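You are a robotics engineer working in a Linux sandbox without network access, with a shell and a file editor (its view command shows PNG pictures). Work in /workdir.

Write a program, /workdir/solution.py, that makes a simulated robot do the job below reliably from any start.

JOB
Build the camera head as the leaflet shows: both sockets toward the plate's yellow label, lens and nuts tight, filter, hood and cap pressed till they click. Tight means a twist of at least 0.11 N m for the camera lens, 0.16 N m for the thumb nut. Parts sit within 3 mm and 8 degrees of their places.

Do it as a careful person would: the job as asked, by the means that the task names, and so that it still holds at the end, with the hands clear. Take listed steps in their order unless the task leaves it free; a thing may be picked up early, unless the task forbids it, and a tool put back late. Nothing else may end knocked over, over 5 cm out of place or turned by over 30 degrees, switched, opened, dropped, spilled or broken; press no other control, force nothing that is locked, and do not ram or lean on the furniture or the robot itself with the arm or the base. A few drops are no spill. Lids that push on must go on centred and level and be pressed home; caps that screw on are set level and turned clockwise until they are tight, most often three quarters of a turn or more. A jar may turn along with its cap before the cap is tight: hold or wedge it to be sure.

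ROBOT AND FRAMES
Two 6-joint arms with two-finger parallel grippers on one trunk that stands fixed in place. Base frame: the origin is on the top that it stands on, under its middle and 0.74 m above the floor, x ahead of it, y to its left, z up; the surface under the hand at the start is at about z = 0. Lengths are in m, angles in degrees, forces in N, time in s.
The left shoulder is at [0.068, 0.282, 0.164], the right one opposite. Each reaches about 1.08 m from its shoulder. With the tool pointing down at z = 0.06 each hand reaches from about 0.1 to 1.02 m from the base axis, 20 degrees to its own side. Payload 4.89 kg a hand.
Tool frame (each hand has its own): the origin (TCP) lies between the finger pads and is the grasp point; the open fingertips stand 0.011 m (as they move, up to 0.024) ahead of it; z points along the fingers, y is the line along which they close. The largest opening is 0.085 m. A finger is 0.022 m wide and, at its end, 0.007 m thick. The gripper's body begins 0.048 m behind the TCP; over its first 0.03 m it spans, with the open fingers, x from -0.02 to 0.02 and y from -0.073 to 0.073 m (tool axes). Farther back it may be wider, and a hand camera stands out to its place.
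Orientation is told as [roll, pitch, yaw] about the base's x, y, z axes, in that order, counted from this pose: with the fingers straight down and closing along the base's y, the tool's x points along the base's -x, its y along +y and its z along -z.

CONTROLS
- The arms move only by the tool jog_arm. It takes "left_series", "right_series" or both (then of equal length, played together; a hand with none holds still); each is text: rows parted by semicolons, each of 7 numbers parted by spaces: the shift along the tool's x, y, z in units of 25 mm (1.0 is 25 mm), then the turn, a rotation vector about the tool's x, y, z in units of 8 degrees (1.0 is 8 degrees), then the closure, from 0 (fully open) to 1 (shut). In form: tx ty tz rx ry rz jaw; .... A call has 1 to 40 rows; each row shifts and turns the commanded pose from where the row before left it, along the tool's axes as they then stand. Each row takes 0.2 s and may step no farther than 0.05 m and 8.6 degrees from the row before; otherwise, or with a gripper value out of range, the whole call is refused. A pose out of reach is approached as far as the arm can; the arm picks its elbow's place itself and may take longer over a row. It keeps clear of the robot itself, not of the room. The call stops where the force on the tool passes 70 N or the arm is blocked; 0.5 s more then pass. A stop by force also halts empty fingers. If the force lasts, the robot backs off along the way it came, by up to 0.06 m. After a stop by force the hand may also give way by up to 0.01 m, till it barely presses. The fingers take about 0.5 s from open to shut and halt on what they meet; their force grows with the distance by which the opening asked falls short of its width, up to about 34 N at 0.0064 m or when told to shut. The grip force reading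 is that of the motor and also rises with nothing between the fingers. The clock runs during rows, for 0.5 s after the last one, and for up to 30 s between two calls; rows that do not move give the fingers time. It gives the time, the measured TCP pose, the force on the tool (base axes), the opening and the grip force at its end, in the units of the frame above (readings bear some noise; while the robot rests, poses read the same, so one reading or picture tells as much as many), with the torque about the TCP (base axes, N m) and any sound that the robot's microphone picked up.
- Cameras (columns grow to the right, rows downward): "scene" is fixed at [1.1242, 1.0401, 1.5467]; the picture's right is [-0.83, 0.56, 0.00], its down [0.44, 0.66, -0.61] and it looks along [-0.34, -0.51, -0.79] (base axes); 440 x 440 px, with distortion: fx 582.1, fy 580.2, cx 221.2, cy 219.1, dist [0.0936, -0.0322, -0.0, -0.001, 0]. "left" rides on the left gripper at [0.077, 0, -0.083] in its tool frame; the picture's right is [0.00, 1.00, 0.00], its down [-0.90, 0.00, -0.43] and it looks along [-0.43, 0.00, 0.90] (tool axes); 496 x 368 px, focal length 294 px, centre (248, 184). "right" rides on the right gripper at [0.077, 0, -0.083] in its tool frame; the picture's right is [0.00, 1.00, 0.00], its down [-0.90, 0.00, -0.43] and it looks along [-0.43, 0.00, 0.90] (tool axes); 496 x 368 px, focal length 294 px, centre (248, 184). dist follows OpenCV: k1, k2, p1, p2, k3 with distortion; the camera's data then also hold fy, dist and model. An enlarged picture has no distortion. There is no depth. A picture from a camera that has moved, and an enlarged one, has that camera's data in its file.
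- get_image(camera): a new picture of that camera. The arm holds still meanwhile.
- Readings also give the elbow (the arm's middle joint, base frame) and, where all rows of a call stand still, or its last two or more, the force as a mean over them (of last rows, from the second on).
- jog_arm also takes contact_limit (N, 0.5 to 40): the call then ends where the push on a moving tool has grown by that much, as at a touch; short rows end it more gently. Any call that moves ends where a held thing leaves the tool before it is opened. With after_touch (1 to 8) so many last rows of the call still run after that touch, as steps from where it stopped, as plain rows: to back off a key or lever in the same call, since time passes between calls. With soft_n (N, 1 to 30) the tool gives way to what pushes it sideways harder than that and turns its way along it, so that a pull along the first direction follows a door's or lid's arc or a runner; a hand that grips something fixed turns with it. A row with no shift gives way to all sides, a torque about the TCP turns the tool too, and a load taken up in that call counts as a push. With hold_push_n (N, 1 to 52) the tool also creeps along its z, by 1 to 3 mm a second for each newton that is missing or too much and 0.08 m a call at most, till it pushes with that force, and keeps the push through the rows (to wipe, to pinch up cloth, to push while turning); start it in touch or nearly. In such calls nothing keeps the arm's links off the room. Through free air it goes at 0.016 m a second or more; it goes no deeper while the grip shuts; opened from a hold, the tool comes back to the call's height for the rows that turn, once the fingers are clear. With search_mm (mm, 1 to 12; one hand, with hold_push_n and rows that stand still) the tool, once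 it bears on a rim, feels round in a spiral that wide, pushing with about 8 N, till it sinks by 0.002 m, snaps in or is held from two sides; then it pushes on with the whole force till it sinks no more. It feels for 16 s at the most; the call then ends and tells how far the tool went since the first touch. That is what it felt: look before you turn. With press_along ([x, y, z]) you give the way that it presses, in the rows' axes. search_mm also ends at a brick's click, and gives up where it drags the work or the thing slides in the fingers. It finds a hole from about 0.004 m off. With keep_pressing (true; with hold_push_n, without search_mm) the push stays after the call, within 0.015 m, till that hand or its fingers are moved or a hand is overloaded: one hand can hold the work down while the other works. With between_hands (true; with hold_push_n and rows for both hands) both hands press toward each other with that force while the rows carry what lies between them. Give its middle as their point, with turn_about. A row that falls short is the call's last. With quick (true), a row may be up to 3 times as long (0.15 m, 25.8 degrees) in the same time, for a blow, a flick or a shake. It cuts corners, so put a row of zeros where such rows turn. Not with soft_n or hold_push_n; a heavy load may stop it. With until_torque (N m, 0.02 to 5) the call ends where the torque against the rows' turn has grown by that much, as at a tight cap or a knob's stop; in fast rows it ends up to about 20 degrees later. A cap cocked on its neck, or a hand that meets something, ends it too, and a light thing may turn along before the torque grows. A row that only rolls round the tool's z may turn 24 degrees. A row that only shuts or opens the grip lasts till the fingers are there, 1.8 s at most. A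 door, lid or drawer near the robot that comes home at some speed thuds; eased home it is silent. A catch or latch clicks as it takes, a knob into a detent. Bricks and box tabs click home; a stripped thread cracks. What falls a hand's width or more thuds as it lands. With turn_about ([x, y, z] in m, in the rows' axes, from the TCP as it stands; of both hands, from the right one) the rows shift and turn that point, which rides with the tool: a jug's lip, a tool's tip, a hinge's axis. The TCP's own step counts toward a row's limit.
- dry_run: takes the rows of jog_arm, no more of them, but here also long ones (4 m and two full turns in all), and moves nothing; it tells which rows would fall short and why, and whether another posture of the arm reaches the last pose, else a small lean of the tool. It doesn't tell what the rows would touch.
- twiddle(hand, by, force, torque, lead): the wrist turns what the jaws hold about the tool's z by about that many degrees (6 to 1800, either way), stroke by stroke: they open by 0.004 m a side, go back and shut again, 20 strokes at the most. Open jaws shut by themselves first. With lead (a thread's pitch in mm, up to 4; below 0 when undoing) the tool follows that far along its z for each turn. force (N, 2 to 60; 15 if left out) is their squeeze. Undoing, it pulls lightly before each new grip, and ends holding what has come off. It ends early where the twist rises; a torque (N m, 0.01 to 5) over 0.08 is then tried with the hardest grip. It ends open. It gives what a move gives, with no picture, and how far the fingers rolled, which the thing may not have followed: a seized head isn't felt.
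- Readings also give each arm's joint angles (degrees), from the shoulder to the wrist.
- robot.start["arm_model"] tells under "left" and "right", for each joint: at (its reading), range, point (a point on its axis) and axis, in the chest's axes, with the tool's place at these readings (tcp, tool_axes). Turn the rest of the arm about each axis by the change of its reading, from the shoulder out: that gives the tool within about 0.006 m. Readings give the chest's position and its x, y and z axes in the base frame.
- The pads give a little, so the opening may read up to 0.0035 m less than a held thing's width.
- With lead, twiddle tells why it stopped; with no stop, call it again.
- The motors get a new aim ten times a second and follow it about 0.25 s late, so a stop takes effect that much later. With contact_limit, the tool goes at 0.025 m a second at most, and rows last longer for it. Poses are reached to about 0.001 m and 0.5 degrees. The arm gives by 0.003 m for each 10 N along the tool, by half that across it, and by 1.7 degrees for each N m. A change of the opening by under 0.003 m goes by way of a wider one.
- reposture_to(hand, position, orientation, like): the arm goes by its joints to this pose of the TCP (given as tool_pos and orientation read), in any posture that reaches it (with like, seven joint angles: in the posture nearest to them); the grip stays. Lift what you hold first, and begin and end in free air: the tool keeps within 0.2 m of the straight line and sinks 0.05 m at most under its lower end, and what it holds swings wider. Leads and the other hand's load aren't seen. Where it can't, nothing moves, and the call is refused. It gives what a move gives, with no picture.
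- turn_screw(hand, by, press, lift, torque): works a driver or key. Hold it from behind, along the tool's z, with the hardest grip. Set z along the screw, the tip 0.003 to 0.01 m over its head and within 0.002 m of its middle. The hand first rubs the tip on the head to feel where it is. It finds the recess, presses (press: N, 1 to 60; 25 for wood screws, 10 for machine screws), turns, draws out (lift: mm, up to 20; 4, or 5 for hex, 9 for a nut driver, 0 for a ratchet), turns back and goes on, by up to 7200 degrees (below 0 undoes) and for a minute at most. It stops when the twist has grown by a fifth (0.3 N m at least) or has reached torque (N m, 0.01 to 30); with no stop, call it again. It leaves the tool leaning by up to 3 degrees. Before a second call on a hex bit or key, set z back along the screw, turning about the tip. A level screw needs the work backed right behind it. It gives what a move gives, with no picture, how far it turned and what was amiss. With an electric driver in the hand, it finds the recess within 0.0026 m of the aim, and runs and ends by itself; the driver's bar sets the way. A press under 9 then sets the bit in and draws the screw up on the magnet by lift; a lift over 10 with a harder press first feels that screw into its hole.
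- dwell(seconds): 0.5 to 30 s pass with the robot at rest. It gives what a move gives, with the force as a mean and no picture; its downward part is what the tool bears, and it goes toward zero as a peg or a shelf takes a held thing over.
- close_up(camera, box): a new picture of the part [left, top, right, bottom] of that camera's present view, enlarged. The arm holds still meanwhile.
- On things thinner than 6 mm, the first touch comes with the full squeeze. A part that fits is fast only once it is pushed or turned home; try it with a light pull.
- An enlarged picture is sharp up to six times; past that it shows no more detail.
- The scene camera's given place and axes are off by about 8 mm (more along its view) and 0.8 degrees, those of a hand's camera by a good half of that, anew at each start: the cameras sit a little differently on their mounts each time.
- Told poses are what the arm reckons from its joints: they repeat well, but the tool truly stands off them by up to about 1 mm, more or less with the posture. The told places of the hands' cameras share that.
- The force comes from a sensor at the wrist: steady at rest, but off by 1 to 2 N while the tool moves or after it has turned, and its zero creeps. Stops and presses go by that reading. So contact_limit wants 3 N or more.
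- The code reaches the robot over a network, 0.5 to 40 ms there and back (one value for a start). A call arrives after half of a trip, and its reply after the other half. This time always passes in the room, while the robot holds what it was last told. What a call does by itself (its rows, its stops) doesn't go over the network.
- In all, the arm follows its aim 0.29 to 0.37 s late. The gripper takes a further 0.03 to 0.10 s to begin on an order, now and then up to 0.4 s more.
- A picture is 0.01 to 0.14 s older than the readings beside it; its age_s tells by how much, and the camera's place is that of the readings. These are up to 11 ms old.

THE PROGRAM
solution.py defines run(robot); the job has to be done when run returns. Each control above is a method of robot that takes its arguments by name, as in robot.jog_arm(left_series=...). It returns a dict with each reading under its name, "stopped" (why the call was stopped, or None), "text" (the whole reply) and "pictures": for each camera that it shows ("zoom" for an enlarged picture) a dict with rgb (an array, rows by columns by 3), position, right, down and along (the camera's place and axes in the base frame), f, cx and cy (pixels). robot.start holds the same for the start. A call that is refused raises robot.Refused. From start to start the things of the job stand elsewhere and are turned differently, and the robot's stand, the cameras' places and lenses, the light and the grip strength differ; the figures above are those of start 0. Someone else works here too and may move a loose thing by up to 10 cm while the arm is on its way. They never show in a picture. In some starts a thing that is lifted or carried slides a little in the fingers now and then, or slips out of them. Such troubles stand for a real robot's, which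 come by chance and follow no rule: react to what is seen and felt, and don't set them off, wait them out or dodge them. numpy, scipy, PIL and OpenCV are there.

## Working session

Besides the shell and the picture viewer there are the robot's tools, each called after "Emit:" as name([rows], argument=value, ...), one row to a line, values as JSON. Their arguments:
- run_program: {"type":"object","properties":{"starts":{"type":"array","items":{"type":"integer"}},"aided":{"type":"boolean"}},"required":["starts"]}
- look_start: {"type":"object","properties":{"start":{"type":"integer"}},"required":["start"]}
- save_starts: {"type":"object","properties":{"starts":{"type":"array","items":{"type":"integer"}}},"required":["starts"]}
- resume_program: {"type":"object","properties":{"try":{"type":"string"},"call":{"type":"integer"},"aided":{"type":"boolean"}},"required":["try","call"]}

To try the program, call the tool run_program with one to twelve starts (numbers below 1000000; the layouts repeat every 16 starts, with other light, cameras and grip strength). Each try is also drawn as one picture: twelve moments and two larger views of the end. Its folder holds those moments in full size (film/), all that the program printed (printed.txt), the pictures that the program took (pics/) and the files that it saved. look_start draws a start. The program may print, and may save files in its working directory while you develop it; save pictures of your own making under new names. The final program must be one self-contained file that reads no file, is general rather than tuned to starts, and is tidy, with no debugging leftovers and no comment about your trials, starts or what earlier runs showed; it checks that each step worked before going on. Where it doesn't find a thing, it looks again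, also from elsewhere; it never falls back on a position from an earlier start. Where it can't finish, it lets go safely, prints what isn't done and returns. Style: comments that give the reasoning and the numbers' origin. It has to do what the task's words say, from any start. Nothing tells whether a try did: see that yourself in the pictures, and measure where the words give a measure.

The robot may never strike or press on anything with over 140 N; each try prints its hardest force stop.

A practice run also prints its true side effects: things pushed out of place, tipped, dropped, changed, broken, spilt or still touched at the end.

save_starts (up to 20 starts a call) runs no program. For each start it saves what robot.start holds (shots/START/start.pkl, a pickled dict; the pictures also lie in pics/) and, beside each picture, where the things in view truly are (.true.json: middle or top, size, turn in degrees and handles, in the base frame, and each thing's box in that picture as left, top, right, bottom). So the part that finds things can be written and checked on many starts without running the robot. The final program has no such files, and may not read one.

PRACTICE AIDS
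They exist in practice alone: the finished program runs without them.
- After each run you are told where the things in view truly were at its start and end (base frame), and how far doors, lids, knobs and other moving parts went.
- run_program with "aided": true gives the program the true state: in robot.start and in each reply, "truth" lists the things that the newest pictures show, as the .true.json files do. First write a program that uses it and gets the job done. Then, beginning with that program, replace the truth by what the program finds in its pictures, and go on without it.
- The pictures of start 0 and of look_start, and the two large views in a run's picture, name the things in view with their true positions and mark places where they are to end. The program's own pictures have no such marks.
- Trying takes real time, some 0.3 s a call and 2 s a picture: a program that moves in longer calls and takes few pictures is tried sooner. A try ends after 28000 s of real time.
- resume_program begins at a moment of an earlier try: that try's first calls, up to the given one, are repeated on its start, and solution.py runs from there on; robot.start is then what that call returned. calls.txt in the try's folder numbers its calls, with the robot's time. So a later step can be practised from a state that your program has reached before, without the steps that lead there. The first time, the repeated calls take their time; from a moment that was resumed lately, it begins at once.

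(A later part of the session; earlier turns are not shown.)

```bash
cd /workdir && ls && wc -l src/*.py && cat dev/build.sh && cat src/f_job.py
```

```text
dev
pics
runs
shots
solution.py
src
src_v1
src_v2
start0
   64 src/a2_solids.py
  324 src/a_vision.py
  181 src/b2_locate.py
  164 src/b_parts.py
  191 src/c_hand.py
   49 src/d_cal.py
   45 src/e2_leaflet.py
  150 src/e_grip.py
  701 src/f_job.py
 1869 total
#!/bin/bash
cd /workdir; cat src/a_vision.py src/a2_solids.py src/b_parts.py src/b2_locate.py src/c_hand.py src/d_cal.py src/e_grip.py src/e2_leaflet.py src/f_job.py dev/dbg.py "$@" > solution.py; python3 -c "exec(open('/workdir/solution.py').read())"; date


# ---------------------------------------------------------------- the bench

SURE = 0.6                # quality of a sighting: true parts reach 0.7 or more, look-alikes about 0.5
TOUCH = 5.0               # N: clear of the sensor's 2 N, and half of what pushes a part through the fingers
TRAVEL = 0.2              # m: at this height the empty fingers pass 30 mm over the finished head
BETWEEN = 0.1             # m: the y that parts the two hands' halves of the mat
TABLE_END = 0.7           # m: the x of the table's far edge
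NUDGE = 30.0              # mm that an arm may shift the leaflet to reach a part beside it,
MOST_NUDGE = 45.0         # and where there is no other way to it; the job allows 50


@dataclass(eq=False)
class Thing:
    part: Part
    pose: Pose = None         # where it stands upright; None while that is unknown
    seen: np.ndarray = None   # where it was when it got lost
    fitted: bool = False

    def lose(self, where):
        self.pose, self.seen = None, where


class Bench:
    """What is known of the table, and how the hands get about on it, look round and carry things."""

    def __init__(self, robot):
        readings = dict(robot.start)
        self.left, self.right = Hand(robot, "left", readings), Hand(robot, "right", readings)
        self.plate = Thing(PLATE)
        self.things = [Thing(part) for part, _ in STEPS]
        self.leaflet = self.leaflet_home = None          # its pose now, and before the arms came near it
        self.rack = []                                   # as posts
        self.surveyor = None                             # the hand that measured the plate last
        self.load = self.held = self.carrier = None      # the thing in a hand, its pose there, that hand
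        self.failed = []                                 # tool poses at which a grip came to nothing

    # ------------------------------------------------------------ getting about

    def known(self, but=None):
        return [t for t in (self.plate, *self.things) if t.pose is not None and t not in (but, self.load)]

    def posts(self, but=None):
        """All that stands on the table, as upright cylinders (x, y, radius, bottom, top; mm)."""
        posts = [(x, y, solid.radius, z + solid.z0, z + solid.z1) for thing in self.known(but)
                 for solid in thing.part.solids if solid.z1 > solid.z0
                 for x, y, z in [thing.pose(np.r_[solid.at, 0] * MM) / MM]]
        return np.array(posts + self.rack)

    def distances(self, points, posts):
        """How far (mm) each point is from each post and, in the last column, from the leaflet."""
        x, y, z = points.T[..., None] / MM
        beside = np.hypot(x - posts[:, 0], y - posts[:, 1]) - posts[:, 2]
        return np.column_stack([np.maximum(beside, np.maximum(z - posts[:, 4], posts[:, 3] - z)),
                                leaflet_distance(self.leaflet, points)])

    def gaps(self, hand, pose, opening, posts):
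        """The gap (mm) between a hand at a pose and each obstacle."""
        return np.minimum(self.distances(pose(hull(opening)), posts).min(0),
                          self.distances(hand.housings(pose), posts).min(0) - HOUSING / MM)

    def spares_leaflet(self, hand, pose, limit=NUDGE):
        return nudge(self.leaflet_home, hand, pose) < limit

    def bother(self, hand, pose):
        """A cost, like crowding(), for any touch of the upper arm on the leaflet; steep past NUDGE."""
        past = nudge(self.leaflet_home, hand, pose) - NUDGE
        return max(0, 3 + nudge(self.leaflet, hand, pose)) / 4 + (30 + 3 * past if past > 0 else 0)

    def viewing(self, hand, pose, point):
        """A viewing pose, leaned about the point that it looks at as far as keeps the arm off the leaflet."""
        best = np.inf, None
        for degrees, bearing in grid(span(0, 40, 5), span(0, 315, 45)):
            if degrees < best[0]:
                leaned = Pose(point, turn(heading(bearing) * np.radians(degrees))) @ Pose(-point) @ pose
                if hand.reaches(leaned):
                    best = min(best, (degrees + 8 * self.bother(hand, leaned), leaned), key=lambda option: option[0])
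        return best[1]

    def other(self, hand):
        return self.right if hand is self.left else self.left

    def nearer(self, place):
        return self.left if place[1] > BETWEEN else self.right

    def travel(self, hand, goal, jaw=None):
        """Up, across and down; a load passes 20 mm over the studs and the hood."""
        level, here = TRAVEL, hand.pose
        if hand is self.carrier:
            points = self.held(cloud(self.load.part, 3)[0])
            level = (max(131, self.load.part.entry) + 20) * MM - min((points @ pose.R[2]).min() for pose in (here, goal))
            level = max(level, 0.17)
        path = [pose.shifted(UP * max(0, level - pose.p[2])) for pose in (here, goal)]
        stopped = hand.move(*path, goal, step=0.03, jaw=jaw)
        self.check_load()
        if stopped:
            raise Setback(f"the {hand.side} arm was stopped: {stopped}")
        hand.mend_aim()

    def park(self, hand):
        """High over the leaflet's end: out of the other arm's way, turned inward, with the plate in view."""
        rest = tool([0.3, 0.25 * hand.sign, 0.6], -35 if hand is self.left else 55)
        if np.linalg.norm(hand.pose.p - rest.p) > 0.01:
            self.travel(hand, rest, jaw=0)

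    def use(self, hand):
        self.park(self.other(hand))
        return hand

    def overlooks(self, first):
        """Takes the hands in turn to one place after another, and yields each with a wide view from there."""
        for x, aside, z in ((0.49, 0.33, 0.5), (0.6, 0.12, 0.42), (0.42, 0.2, 0.42), (0.42, 0.48, 0.42)):
            for hand in (first, self.other(first)):
                y = BETWEEN + aside * hand.sign
                self.travel(self.use(hand), self.viewing(hand, vantage(x, y, z), np.array([x, y, 0])), jaw=0)
                yield hand, hand.look()

    # ------------------------------------------------------------ the first look round

    def prepare(self):
        self.leaflet_home = self.view_leaflet()
        self.find_plate()
        for hand in (self.right, self.left):
            for _ in range(3):
                self.travel(self.use(hand), tool(self.plate.pose.p + [0, 0.07 * hand.sign, TRAVEL]), jaw=0)
                plate = calibrate(hand, self.plate.pose)
                if plate is not None:
                    break
                self.find_plate()
            else:
                raise Setback(f"the {hand.side} camera's pictures do not agree on the plate")
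            self.plate.pose = plate
        self.leaflet_home = self.view_leaflet()      # once more, now that the camera's true place is known
        for hand, view in self.overlooks(self.right):      # a fingertip may hide a part in the first views
            hand.overview = hand.overview or view
            self.spot_parts(hand, view)
            if self.left.overview and all(thing.pose for thing in self.things):
                break
        tubes = sorted((t.pose.p[:2] / MM for t in self.known() if t.part is TUBE), key=lambda place: place[1])
        if tubes:       # their rack is a bar 36 mm wide with a short peg for each
            self.rack = ([(*place, 3.5, 0, 32) for place in tubes]
                         + [(*(tubes[0] + t * (tubes[-1] - tubes[0])), 20, 0, TUBE.stand) for t in span(-0.1, 1.1, 0.1)])

    def spot_parts(self, hand, view):
        """Seeks the parts that stand upright in a wide view, and proves each in a close one."""
        # The nuts have no colour to tell them by, so they come last, when all else is accounted for.
        for part in sorted({part for part, _ in STEPS}, key=lambda part: (part is NUT, -part.radius, part.name)):
            lost = [t for t in self.things if t.part is part and t.pose is None]
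            under = view.camera.p * [1, 1, 0] + part.stand * MM * UP
            around = np.array([(part.radius + 25) * MM * heading(a) for a in range(0, 360, 10)])
            tries = len(lost) + 3
            for score, place in search(view, part.zones, under, (0.25, 0.4), max(1, part.radius / 25) * MM):
                free = all(np.linalg.norm((t.pose.p - place)[:2]) / MM > 0.7 * t.part.radius + part.radius
                           for t in self.known())
                on_mat = view.sample("mat", place * [1, 1, 0] + around).mean() > 0.35
                if lost and tries and score > 0.55 and free and on_mat:
                    tries -= 1
                    pose, quality = sight(hand.look_at(part, upright(place), 40), part, place, 0.015)
                    log("spot", part.name, score, pose, quality)
                    if quality > SURE:
                        lost.pop(0).pose = pose

    def view_leaflet(self):
        """Measures the leaflet with the camera turned back toward the robot and the upper arm steep."""
        for hand, y in ((self.right, 0), (self.left, 0.15), (self.right, -0.1)):
            self.travel(self.use(hand), tool([0.45, y, 0.42], -165 * hand.sign), jaw=0)
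            pose, share = sight_leaflet(hand.look())
            log("leaflet", pose, share)
            if share > 0.6:
                self.leaflet = pose
                return pose
        raise Setback("the leaflet is nowhere to be seen")

    # ------------------------------------------------------------ the plate

    def find_plate(self):
        for hand, view in self.overlooks(self.right):
            for _, place in search(view, PLATE.zones, view.camera.p * [1, 1, 0], (0.25, 0.4), 3 * MM)[:2]:
                pose, quality = sight(hand.look_at(PLATE, upright(place), 40), PLATE, place, 0.015)
                log("find plate", pose, quality)
                if quality > 0.45:
                    return self.move_plate(pose)
        raise Setback("the plate is nowhere to be seen")

    def move_plate(self, pose):
        pose = upright(pose.p * [1, 1, 0], pose.yaw)
        for thing in self.things:
            if thing.fitted:
                thing.pose = pose @ self.plate.pose.inv() @ thing.pose
        self.plate.pose = pose

    def view_plate(self, hand):
        """Measures the plate from beside the label, where no fitted part hides it."""
        for _ in range(3):
            plate = self.plate.pose
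            self.travel(self.use(hand), tool(plate([0.06, 0, TRAVEL + 0.02]), plate.yaw - 90 * hand.sign), jaw=0)
            pose, share = settle(hand.look_at(PLATE, plate, 10), PLATE, plate, 4.5)
            log("plate", pose, share)
            if share > 0.35:      # the finished head leaves half of the outline in sight
                self.surveyor = hand
                return self.move_plate(pose)
            self.find_plate()
        raise Setback("the plate cannot be measured")

    def watch_plate(self, hand):
        """The resting hand checks that nobody has moved the plate while `hand` was on its way."""
        view = self.other(hand).look_at(PLATE, self.plate.pose, 10)
        pose, share = settle(view, PLATE, self.plate.pose)
        log("watch", pose, share)
        if share < 0.12 or np.linalg.norm(pose.p - self.plate.pose.p) > 5 * MM:
            self.surveyor = None
            raise Setback("the plate is not where it was")

    # ------------------------------------------------------------ lost parts

    def hide_things(self, view, things):
        hide(view, np.vstack([thing.pose(cloud(thing.part, 3)[0]) for thing in things]), 2.4)

    def mask(self, view, things):
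        """The view with these things, the leaflet and the hand's own fingers left out."""
        self.hide_things(view, things)
        y, up = grid(fill(-HALF_SHEET, HALF_SHEET, 8), fill(0, 1, 0.03)).T
        for top in (0, SHEET_TOP):      # the stand's floor and the sheet
            hide(view, self.leaflet(np.column_stack([-4 - SHEET_BACK * up, y, top * up]) * MM), 7)
        fingers = hull(85)[(np.abs(hull(85)[:, 1]) > 0.04) & (hull(85)[:, 2] > -0.05)]
        hide(view, (view.told @ HAND_CAMERA.inv())(fingers), 6)
        return view

    def examine(self, part, place):
        """Looks at a place from three sides for a part in any pose: (pose, quality)."""
        hand, posts = self.use(self.nearer(place)), self.posts()
        inward = (self.plate.pose.p - place) * [1, 1, 0]
        poses = [self.viewing(hand, tool(place - back * heading(yaw) + UP * (TRAVEL - place[2] / 2), yaw), place)
                 for yaw in range(0, 360, 20) for back in (0.07, 0, -0.07)]
        poses = [pose for pose in poses
                 if pose and self.spares_leaflet(hand, pose) and self.gaps(hand, pose, 85, posts).min() > 12]

        def merit(pose):
            """Far from the eyes already chosen, but not where the head may block the view."""
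            eye = pose(HAND_CAMERA.p)
            across = max(0, (eye - place) @ inward / (inward @ inward + 1e-6)) * (np.linalg.norm(inward) < 0.13)
            return min(np.linalg.norm(eye - other) for other in eyes) - 0.1 * across

        eyes, chosen, views = [place + 0.27 * UP], [], []
        while poses and len(chosen) < 3:
            chosen.append(max(poses, key=merit))
            eyes = [pose(HAND_CAMERA.p) for pose in chosen]
        # On top of the head the part is seen against the fitted ones, so only its own kind is masked there.
        things = [t for t in self.known() if place[2] < 0.05 or t.part is part or t is self.plate]
        for pose in sorted(chosen, key=hand.wrist):
            self.travel(hand, pose, jaw=0)
            views.append(self.mask(hand.look(place, part.size + 60), things))
        found = locate(views, part, place) if views else (None, 0)
        log("examine", part.name, place / MM, *found)
        return found

    def find(self, thing):
        """The pose of a lost thing, however it lies."""
        part, seen = thing.part, self.plate.pose.p if thing.seen is None else thing.seen
        best, tried, doubtful = (None, SURE - 0.1), [], []
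        circles = [(*self.plate.pose.p[:2] / MM, PLATE.radius)] + [post[:3] for post in self.rack]
        self.view_leaflet()
        for n, (_, view) in enumerate(self.overlooks(self.nearer(seen))):
            # Plate and rack look like parts themselves, so they wait till both hands have searched the open mat.
            places, more = suspects(self.mask(view, self.known()), part, seen, circles)
            doubtful = sorted(doubtful + more, key=lambda place: np.linalg.norm(place - seen))
< truncated lines 290-437 >
...       bare = np.maximum(view.sample("mat", around), (np.abs(uv - view.centre) < view.centre).all(-1) & ~view.inside(uv))
        free = (np.linalg.norm(spots[:, None, :2] / MM - posts[:, :2], axis=2) - posts[:, 2]).min(1)
        # The leaflet's end may come forward by twice the shift of its middle.
        free = np.minimum(free, leaflet_distance(self.leaflet_home, spots) - 2 * NUDGE) - part.size / 2
        merit = np.minimum(free, 110) - 50 * np.linalg.norm(spots - near, axis=1) - 500 * (1 - bare.mean(1))
        merit -= [12 * self.bother(hand, tool(spot + 0.02 * UP)) for spot in spots]
        for spot in spots[np.argsort(-merit)][free[np.argsort(-merit)] > 15][:8]:
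            poses = [upright(spot, yaw) @ Pose(-rest(part.middle) * [1, 1, 0]) @ rest @ grip for yaw in range(0, 360, 15)]
            poses = [pose for pose in poses if hand.reaches(pose, 150) and self.spares_leaflet(hand, pose)]
            # With the wrist a quarter turn round, the next grip is in its range from either side.
            for pose in sorted(poses, key=lambda pose: abs(abs(hand.wrist(pose)) - 70) / 20 + self.bother(hand, pose)):
                if self.gaps(hand, pose, part.width + GAP, posts).min() > 10:
                    return pose

    def put_down(self, goal):
        """Sets the load on the mat by touch, with the tool at about this pose."""
        hand = self.carrier
        self.travel(hand, goal.shifted(0.03 * UP))
        hand.move(goal.shifted(-0.008 * UP), step=0.002, contact_limit=TOUCH - 1)
        self.let_go()
        self.rise(hand)

    def unload(self):
        """Sets the load down as it hangs."""
        hand, part = self.carrier, self.load.part
        R = (hand.pose @ self.held).R
        rest = Pose(-UP * (cloud(part, 3)[0] @ R[2]).min(), R)
        room = self.room(hand, part, rest, self.held.inv(), hand.pose.p)
        if room is None:
            raise Setback(f"there is no room to set the {part.name} down")
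        self.put_down(room)


# ---------------------------------------------------------------- the job

PITCH = 1.0               # mm a turn, of both threads
TRIES = 6                 # for each step


class Job(Bench):
    def seats(self, part, spot):
        """The poses in which a part may sit: any turn if it is round, else as its symmetry allows."""
        return [self.plate.pose @ upright(spot + part.seat * MM * UP, yaw)
                for yaw in np.arange(0, 360, part.period if part.marks else 5)]

    def ease(self, hand, pose, part, posts):
        """How good a tool pose is: room round the hand counts most, then the shorter turn of the wrist."""
        if not hand.reaches(pose):
            return -np.inf
        return -(crowding(self.gaps(hand, pose, part.width + GAP, posts)) + self.bother(hand, pose)
                 + abs(hand.wrist(pose) - hand.wrist(hand.pose)) / 200)

    def posts_round(self, spot):
        """The posts but for those on a seat's own axis, which pass between the fingers."""
        posts = self.posts()
        return posts[np.linalg.norm(posts[:, :2] - self.plate.pose(spot)[:2] / MM, axis=1) > 5]

    def fetch(self, thing, spot):
        """Takes an upright thing in the grip that suits both where it stands and where it goes."""
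        part = thing.part
        hand = self.use(self.nearer(thing.pose.p))
        if hand is not self.surveyor:       # the two arms' frames differ by up to 1 mm, more than some seats allow
            self.view_plate(hand)
        opening, posts = part.width + GAP, self.posts(but=thing)

        def merit(grip):
            ease = self.ease(hand, thing.pose @ grip, part, posts)
            if part.marks:      # its turn in the fingers decides how the hand must stand over the plate
                ease += max(self.ease(hand, seat @ grip, part, self.posts_round(spot)) for seat in self.seats(part, spot))
            return ease

        grip, known = max(grips(part), key=merit), thing.pose
        log("fetch", part.name, thing.pose, "yaw", tool_yaw(thing.pose @ grip), "merit", merit(grip), "clear", self.gaps(hand, thing.pose @ grip, opening, posts).min())
        self.travel(hand, (known @ grip).shifted(0.06 * UP), jaw=closure(opening))
        thing.lose(known.p)
        pose, quality = sight(hand.look_at(part, known), part, known.p, 0.01, known.yaw)
        log("sight", pose, quality)
        if quality < SURE - 0.1:
            raise Setback(f"the {part.name} is not where it was")
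        goal = pose @ grip if part.marks else upright(pose.p, known.yaw) @ grip
        hand.move(goal.shifted((part.height - part.tips + 12) * MM * UP), step=0.02)
        if hand.move(goal, step=0.004, contact_limit=TOUCH):
            raise Setback(f"the fingers met something over the {part.name}")
        hand.still(2, jaw=SHUT)
        pose, share = settle(hand.look_at(part, pose), part, pose)
        log("gripped", pose, share)
        if abs(hand.opening - part.width) > 3 or share < 0.25:
            hand.still(jaw=closure(opening))
            raise Setback(f"the {part.name} did not come between the fingers")
        self.load, self.held, self.carrier = thing, hand.pose.inv() @ pose, hand
        return hand

    def look_at_load(self):
        self.check_load()
        held = measure_hold(self.carrier, self.load.part, self.held)
        if held is None:
            raise Setback(f"the {self.load.part.name} lies askew in the fingers")
        self.held = held

    def foot(self):
        """The height of the load's foot, in mm."""
        return (self.carrier.pose @ self.held).p[2] / MM

    def insert(self, hand, spot):
        """Brings the load onto its seat, or onto the start of its thread or catch. Returns the seat."""
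        part, posts = self.load.part, self.posts_round(spot)

        def merit(seat):
            pose = seat @ self.held.inv()
            if part.torque:     # the first stroke must be long enough to catch the thread
                return -abs(hand.wrist(pose) - (WRIST_END - 15))
            return self.ease(hand, pose, part, posts)

        seat = max(self.seats(part, spot), key=merit)
        log("insert", part.name, seat, "yaw", tool_yaw(seat @ self.held.inv()), "merit", merit(seat), "clear", self.gaps(hand, seat @ self.held.inv(), part.width + GAP, posts).min())

        def over(foot, aside=MIDDLE):
            return (seat @ self.held.inv()).shifted((foot - part.seat) * MM * UP + aside)

        self.travel(hand, over(max(131, part.entry) + 20))
        self.watch_plate(hand)
        hand.move(over(part.entry + 18), step=0.02)
        # Should it land on the rim, it tries the aim once more and then six places 1.2 mm round it.
        for aside in [MIDDLE, MIDDLE] + [1.2 * MM * heading(a) for a in (0, 180, 60, 240, 120, 300)]:
            self.look_at_load()
            hand.mend_aim()
            hand.move(over(part.entry + 5, aside), step=0.004)
            if self.lower(hand, over, aside):
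                return seat
            hand.move(over(part.entry + 12), step=0.006)
        self.surveyor = None
        raise Setback(f"the {part.name} does not go onto its seat")

    def lower(self, hand, over, aside):
        """Lowers the load by touch; tells whether it went in."""
        part = self.load.part
        hand.heard = ""
        past_rim = max(part.seat - 2, part.entry - 8)
        stopped = hand.move(over(past_rim, aside), step=0.002, contact_limit=TOUCH)
        self.check_load()
        log("lower", self.foot())
        if part.torque:
            self.look_at_load()
            return bool(stopped) and self.foot() < part.entry + 2
        if part.rim:
            if "snap" not in hand.heard:
                hand.move(over(part.seat - 4, aside), step=0.002, contact_limit=9)
            self.check_load()
            log("pressed", self.foot(), hand.heard)
            return "snap" in hand.heard or self.foot() < min(part.entry - 3, part.seat + 4.5)
        # Once past the rim the seat guides it; the hand yields to a sideways push by the arm's 0.15 mm a newton.
        for _ in range(4):
            if stopped:
                if self.foot() > part.seat + 1.5:
                    self.look_at_load()
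                if self.foot() < part.seat + 1.5:
                    return True
                if self.foot() > part.entry - 2:
                    return False
                aside = aside + 0.15 * MM * hand.read("ft_force") * [1, 1, 0]
            if self.foot() > part.seat + 12:
                stopped = hand.move(over(part.seat + 6, aside), step=0.005, contact_limit=TOUCH + 2)
                if stopped:
                    continue
            stopped = hand.move(over(part.seat - 2, aside), step=0.002, contact_limit=TOUCH + 2) or "at the end"
            self.check_load()
            log("lowered", self.foot())
        return self.foot() < part.seat + 3

    def start_thread(self, hand, seat):
        """Catches the thread with one long stroke round the part's own axis, pressing about 2 N."""
        start, axis = hand.aim.shifted(hand.offset), Pose(seat.p)
        stroke = hand.wrist(start) + WRIST_END - 10
        hand.move(*[(axis @ upright(MIDDLE, -a) @ axis.inv() @ start).shifted(-(0.6 + PITCH * a / 360) * MM * UP)
                    for a in np.linspace(0, stroke, int(stroke / 7.8) + 2)[1:]])
        self.check_load()

    def tighten(self, hand, part, foot):
        """Lets twiddle run a part down whose foot is at a point on its thread, and pull it tight."""
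        goal = tool(foot + (part.tips + tip_ahead(part.width)) * MM * UP, tool_yaw(hand.pose))
        if hand.move(goal, step=0.004, contact_limit=2 * TOUCH):
            raise Setback(f"the fingers met something over the {part.name}")
        for _ in range(3):
            # A third more than asked allows for the sensor.
            stopped = hand.call("twiddle", hand=hand.side, by=1200, force=20, torque=1.33 * part.torque, lead=PITCH)["stopped"]
            hand.jaw, hand.aim = closure(hand.opening), hand.reading
            if stopped:
                break
        if "torque asked" not in (stopped or ""):
            raise Setback(f"the {part.name} did not come tight: {stopped}")

    def press(self, hand, part, seat):
        """Presses on the part's rim with both fingertips until it clicks, or is felt to be home already."""
        pose = tool(seat.p + (part.height + tip_ahead(part.rim)) * MM * UP, tool_yaw(hand.pose))
        hand.move(pose.shifted(0.02 * UP), step=0.02)
        hand.still(jaw=closure(part.rim))
        hand.move(pose.shifted(0.008 * UP), step=0.006)
        for force in (12, 25, 38):
            hand.move(pose.shifted(-(1 + 0.3 * force) * MM * UP), step=0.002, contact_limit=force)
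            log("press", force, (hand.pose.p - pose.p) / MM, hand.heard)
            if "snap" in hand.heard:
                return
        if hand.pose.p[2] - pose.p[2] > 1.2 * MM:
            raise Setback(f"the {part.name} did not click")

    def sitting(self, hand, part, spot):
        """Looks whether a part sits on its seat's axis, at whatever height: its pose, or None."""
        self.view_plate(hand)
        seat = self.seats(part, spot)[0]
        view = hand.look_at(part, seat)
        poses = [seat.shifted(z * MM * UP) for z in span(-3, 20, 0.5)]
        guess = poses[scan(view, part.outline, poses, 0.5).argmax()]
        pose, share = fit_pose([view], part.outline, guess, (0.4, 0.4, 2, 0.3, 0.3, 2 if part.marks else 0.01), (1, 0.5, 0.4))
        if part is CAMERA and not shows_socket(view, pose):      # its outline is square; only the socket tells its turn
            share = 0
        log("sitting", part.name, (pose.p - seat.p) / MM, wrap(pose.yaw - seat.yaw), share)
        return pose if share > 0.4 and np.linalg.norm((pose.p - seat.p)[:2]) < 2.5 * MM else None

    def fit(self, thing, spot):
        """One try at a step; it takes the thing up from wherever the last try left it."""
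        part, hand, pose = thing.part, self.surveyor or self.right, None
        if thing.pose and not self.takes(part, thing.pose):      # a leaning grip must first bring it nearer
            thing.lose(thing.pose.p)
        if thing.pose is None and thing.seen is not None and np.linalg.norm((thing.seen - self.plate.pose(spot))[:2]) < 0.06:
            pose = self.sitting(hand, part, spot)
        if pose is None:
            if thing.pose is None:
                self.stand_up(thing)
            hand = self.fetch(thing, spot)
            pose = self.insert(hand, spot)
            if part.torque:
                self.start_thread(hand, pose)
                pose = pose.shifted((min(self.foot(), part.entry - 1) - part.seat) * MM * UP)
            self.let_go()
        elif part.torque or part.rim:
            grip = max(grips(part), key=lambda grip: self.ease(hand, pose @ grip, part, self.posts_round(spot)))
            self.travel(hand, (pose @ grip).shifted(0.04 * UP), jaw=closure(part.width + GAP))
            hand.heard = ""
        if part.torque:
            self.tighten(hand, part, pose.p)
        if part.rim and "snap" not in hand.heard:
            self.press(hand, part, self.seats(part, spot)[0])
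        self.rise(hand)
        pose = self.sitting(hand, part, spot)
        seat = self.seats(part, spot)[0]
        if pose is None:
            raise Setback(f"the {part.name} is not on its seat")
        if abs(pose.p[2] - seat.p[2]) > 2.5 * MM or part.marks and abs(wrap(pose.yaw - seat.yaw)) > 20:
            thing.pose = None if part.torque or part.rim else pose      # a loose part is lifted and set anew
            raise Setback(f"the {part.name} does not sit right")
        thing.pose, thing.fitted = seat, True

    def clear_hands(self):
        """Sets down what is held and takes both hands away; a slip on the way only empties the hand sooner."""
        for _ in range(3):
            try:
                if self.load:
                    self.unload()
                for hand in sorted((self.left, self.right), key=lambda hand: hand.pose.p[2]):
                    self.park(hand)
                return
            except Setback as setback:
                print(f"While clearing the hands, {setback}.")

    def build(self):
        self.prepare()
        for number, (thing, (_, spot)) in enumerate(zip(self.things, STEPS), 1):
            for _ in range(TRIES):
                try:
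                    self.fit(thing, spot)
                    break
                except Setback as setback:
                    log("SETBACK", setback)
                    print(f"Step {number}: {setback}.")
                    self.clear_hands()
            else:
                raise Setback(f"step {number} failed {TRIES} times")


def run(robot):
    job = Job(robot)
    try:
        job.build()
        print("The camera head is built.")
    except Setback as setback:
        print(f"Gave up: {setback}. Not fitted: {', '.join(t.part.name for t in job.things if not t.fitted)}.")
    job.clear_hands()
```

```bash
cd /workdir && sed -n 286,440p src/f_job.py
```

```text
    def takes(self, part, pose):
        """The upright grips on a standing part that the arm can get to."""
        hand = self.nearer(pose.p)
        return [goal for grip in grips(part) if hand.reaches(goal := pose @ grip) and self.spares_leaflet(hand, goal)]

    def stand_up(self, thing):
        """Finds a lost thing and handles it until it stands upright where the fingers can take it."""
        part, pose = thing.part, self.find(thing)
        for _ in range(5):
            hand, posts = self.nearer(pose.p), self.posts()
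            stand = min((0, part.stand), key=lambda z: abs(pose.p[2] / MM - z))
            standing = upright(pose.p * [1, 1, 0] + stand * MM * UP, pose.yaw)
            if pose.tilt < 5 and np.linalg.norm(standing.p - pose.p) < 3 * MM and any(
                    self.gaps(hand, goal, part.width + GAP, posts).min() > 5 for goal in self.takes(part, standing)):
                thing.pose = standing
                return
            thing.lose(pose(part.middle))
            self.regrip(thing, pose)
            self.view_leaflet()
            pose, quality = self.examine(part, thing.seen)
            if quality < SURE - 0.1:
                pose = self.find(thing)
        raise Setback(f"the {part.name} will not stand upright")

    def way_in(self, hand, goal, opening, posts):
        """The direction from which the fingers can come to a pose, and the cost of that way; or None."""
        failed = any(np.allclose(goal.R, other.R, atol=0.3) and np.allclose(goal.p, other.p, atol=0.01)
                     for other in self.failed)
        if failed or not hand.reaches(goal, 160) or not self.spares_leaflet(hand, goal, MOST_NUDGE):
            return None
        near = self.gaps(hand, goal, opening, posts)
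        solid = posts * [1, 1, 1, 0, 1]       # what overhangs is in the way from above
        for back in (UP, -goal.R[:, 2]) if near.min() > 1 else ():
            gap = np.minimum(near, self.gaps(hand, goal.shifted(0.05 * (back if back is not UP else MIDDLE)), opening, solid))
            if gap.min() > 1:
                return back, crowding(gap) + self.bother(hand, goal)

    def regrip(self, thing, pose):
        """Takes a thing that lies askew or is hard to get at, and sets it on the open mat, as near upright as may be."""
        part, posts, plan = thing.part, self.posts(), (-np.inf,)
        opening = part.width + GAP + 2
        hands = [hand for hand in (self.left, self.right) if (pose.p[1] - BETWEEN) * hand.sign > -0.08]
        for merit, grip, rest in regrips(part, pose):
            if merit < plan[0]:
                break
            for hand in hands if not in_the_way(part, grip) else ():
                way = self.way_in(hand, pose @ grip, opening, posts)
                if way and merit - way[1] > plan[0] and (room := self.room(hand, part, rest, grip, pose.p)):
                    plan = merit - way[1], hand, grip, way[0], room
        if len(plan) == 1:
            return self.shove(part, pose, hands)
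        _, hand, grip, back, room = plan
        goal = pose @ grip
        log("regrip", part.name, plan[0], hand.side, "lean", 180 - goal.tilt, 180 - room.tilt, "tilt", pose.tilt, (room @ grip.inv()).tilt, "room", room.p / MM, "wrist", hand.wrist(goal), hand.wrist(room))
        self.failed.append(goal)
        self.travel(self.use(hand), goal.shifted(0.06 * back), jaw=closure(opening))
        if hand.move(goal, step=0.004, contact_limit=TOUCH):      # at the very end this is the table
            hand.move(hand.pose.shifted(MM * back))
        taken = np.linalg.norm(hand.pose.p - goal.p) < 5 * MM
        if taken:
            hand.still(2, jaw=SHUT)
            taken = abs(hand.opening - part.width) < 4
        if taken:
            self.load, self.held, self.carrier = thing, Pose(R=grip.R.T) @ Pose(-grip.p), hand
            caught = hand.move(goal.shifted(0.06 * back), step=0.006, contact_limit=12)
            self.check_load()
            if not caught:
                self.failed.pop()
                return self.put_down(room)
            hand.move(goal, step=0.004, contact_limit=TOUCH)
            self.let_go()
        hand.still(jaw=closure(opening))
        hand.move(goal.shifted(0.06 * back), step=0.02)
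        raise Setback(f"the {part.name} could not be taken up")

    def shove(self, part, pose, hands):
        """Pushes a part that the fingers cannot get round by 40 mm toward the open."""
        posts, points, plan = self.posts(), pose(cloud(part, 3)[0]), (-np.inf,)
        for ahead, start in shoves(part, pose):
            # It may slide along what it touches, but not run into it, nor toward the table's edge.
            way = np.array([self.distances(points + s * MM * ahead, posts).min(0) for s in (0, 8, 20, 40)])
            deeper = np.maximum(0, np.minimum(way[0], 0) - way)
            merit = np.minimum(way[-1], 30).sum() - 10 * deeper.sum()
            if merit < plan[0] or deeper.max() > 8 or ahead[0] > 0 and pose.p[0] > TABLE_END - 0.08:
                continue
            for hand in hands:
                ways = [self.way_in(hand, start.shifted(s * MM * ahead), 0, posts) for s in (0, 20, 40)]
                if all(ways):
                    plan = max(plan, (merit - ways[0][1], hand, start, ahead, ways[0][0]), key=lambda p: p[0])
        if len(plan) == 1:
            raise Setback(f"the fingers cannot get at the {part.name}")
        _, hand, start, ahead, back = plan
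        log("shove", part.name, hand.side, start, ahead)
        self.failed.append(start)
        self.travel(self.use(hand), start.shifted(0.06 * back), jaw=SHUT)
        if not hand.move(start, step=0.004, contact_limit=TOUCH):
            hand.move(start.shifted(0.042 * ahead), step=0.003, contact_limit=TOUCH)
            hand.move(hand.pose.shifted(-0.004 * ahead))
        hand.move(hand.pose.shifted(0.06 * back), step=0.02)

    # ------------------------------------------------------------ carrying

    def check_load(self):
        thing, hand = self.load, self.carrier
        if thing and hand.opening < thing.part.width - 4:
            hand.still(3)
            if hand.opening > 3:
                raise Setback(f"the {thing.part.name} has swung round in the fingers")
            thing.lose(hand.pose.p)
            self.load = self.held = self.carrier = None
            raise Setback(f"the {thing.part.name} slipped out of the fingers")

    def let_go(self):
        # Inside the ring light there is room for only 5 mm before the finger meets the filter.
        hand, thing = self.carrier, self.load
        thing.lose((hand.pose @ self.held)(thing.part.middle))
        self.load = self.held = self.carrier = None
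        hand.still(jaw=closure(thing.part.width + (4 if thing.part.by_wall else GAP)))

    def rise(self, hand):
        hand.move(hand.pose.shifted(max(0.02, TRAVEL - hand.pose.p[2]) * UP), step=0.02)

    def room(self, hand, part, rest, grip, near):
        """A tool pose that sets a part down as `rest` on bare mat, far from other things and the edge; or None."""
        posts, view = self.posts(), hand.overview
        spots = grid(span(0.38, 0.58, 0.025), BETWEEN + hand.sign * span(0.1, 0.6, 0.025), [0])
        around = spots[:, None] + [r * heading(a) for r in (0.03, 0.06, 0.09) for a in range(0, 360, 30)]
        uv = view.pixels(around)
        bare = np.maximum(view.sample("mat", around), (np.abs(uv - view.centre) < view.centre).all(-1) & ~view.inside(uv))
        free = (np.linalg.norm(spots[:, None, :2] / MM - posts[:, :2], axis=2) - posts[:, 2]).min(1)
        # The leaflet's end may come forward by twice the shift of its middle.
        free = np.minimum(free, leaflet_distance(self.leaflet_home, spots) - 2 * NUDGE) - part.size / 2
        merit = np.minimum(free, 110) - 50 * np.linalg.norm(spots - near, axis=1) - 500 * (1 - bare.mean(1))
        merit -= [12 * self.bother(hand, tool(spot + 0.02 * UP)) for spot in spots]
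        for spot in spots[np.argsort(-merit)][free[np.argsort(-merit)] > 15][:8]:
            poses = [upright(spot, yaw) @ Pose(-rest(part.middle) * [1, 1, 0]) @ rest @ grip for yaw in range(0, 360, 15)]
            poses = [pose for pose in poses if hand.reaches(pose, 150) and self.spares_leaflet(hand, pose)]
            # With the wrist a quarter turn round, the next grip is in its range from either side.
            for pose in sorted(poses, key=lambda pose: abs(abs(hand.wrist(pose)) - 70) / 20 + self.bother(hand, pose)):
                if self.gaps(hand, pose, part.width + GAP, posts).min() > 10:
                    return pose

    def put_down(self, goal):
        """Sets the load on the mat by touch, with the tool at about this pose."""
        hand = self.carrier
        self.travel(hand, goal.shifted(0.03 * UP))
        hand.move(goal.shifted(-0.008 * UP), step=0.002, contact_limit=TOUCH - 1)
        self.let_go()
        self.rise(hand)

    def unload(self):
        """Sets the load down as it hangs."""
        hand, part = self.carrier, self.load.part
        R = (hand.pose @ self.held).R
```

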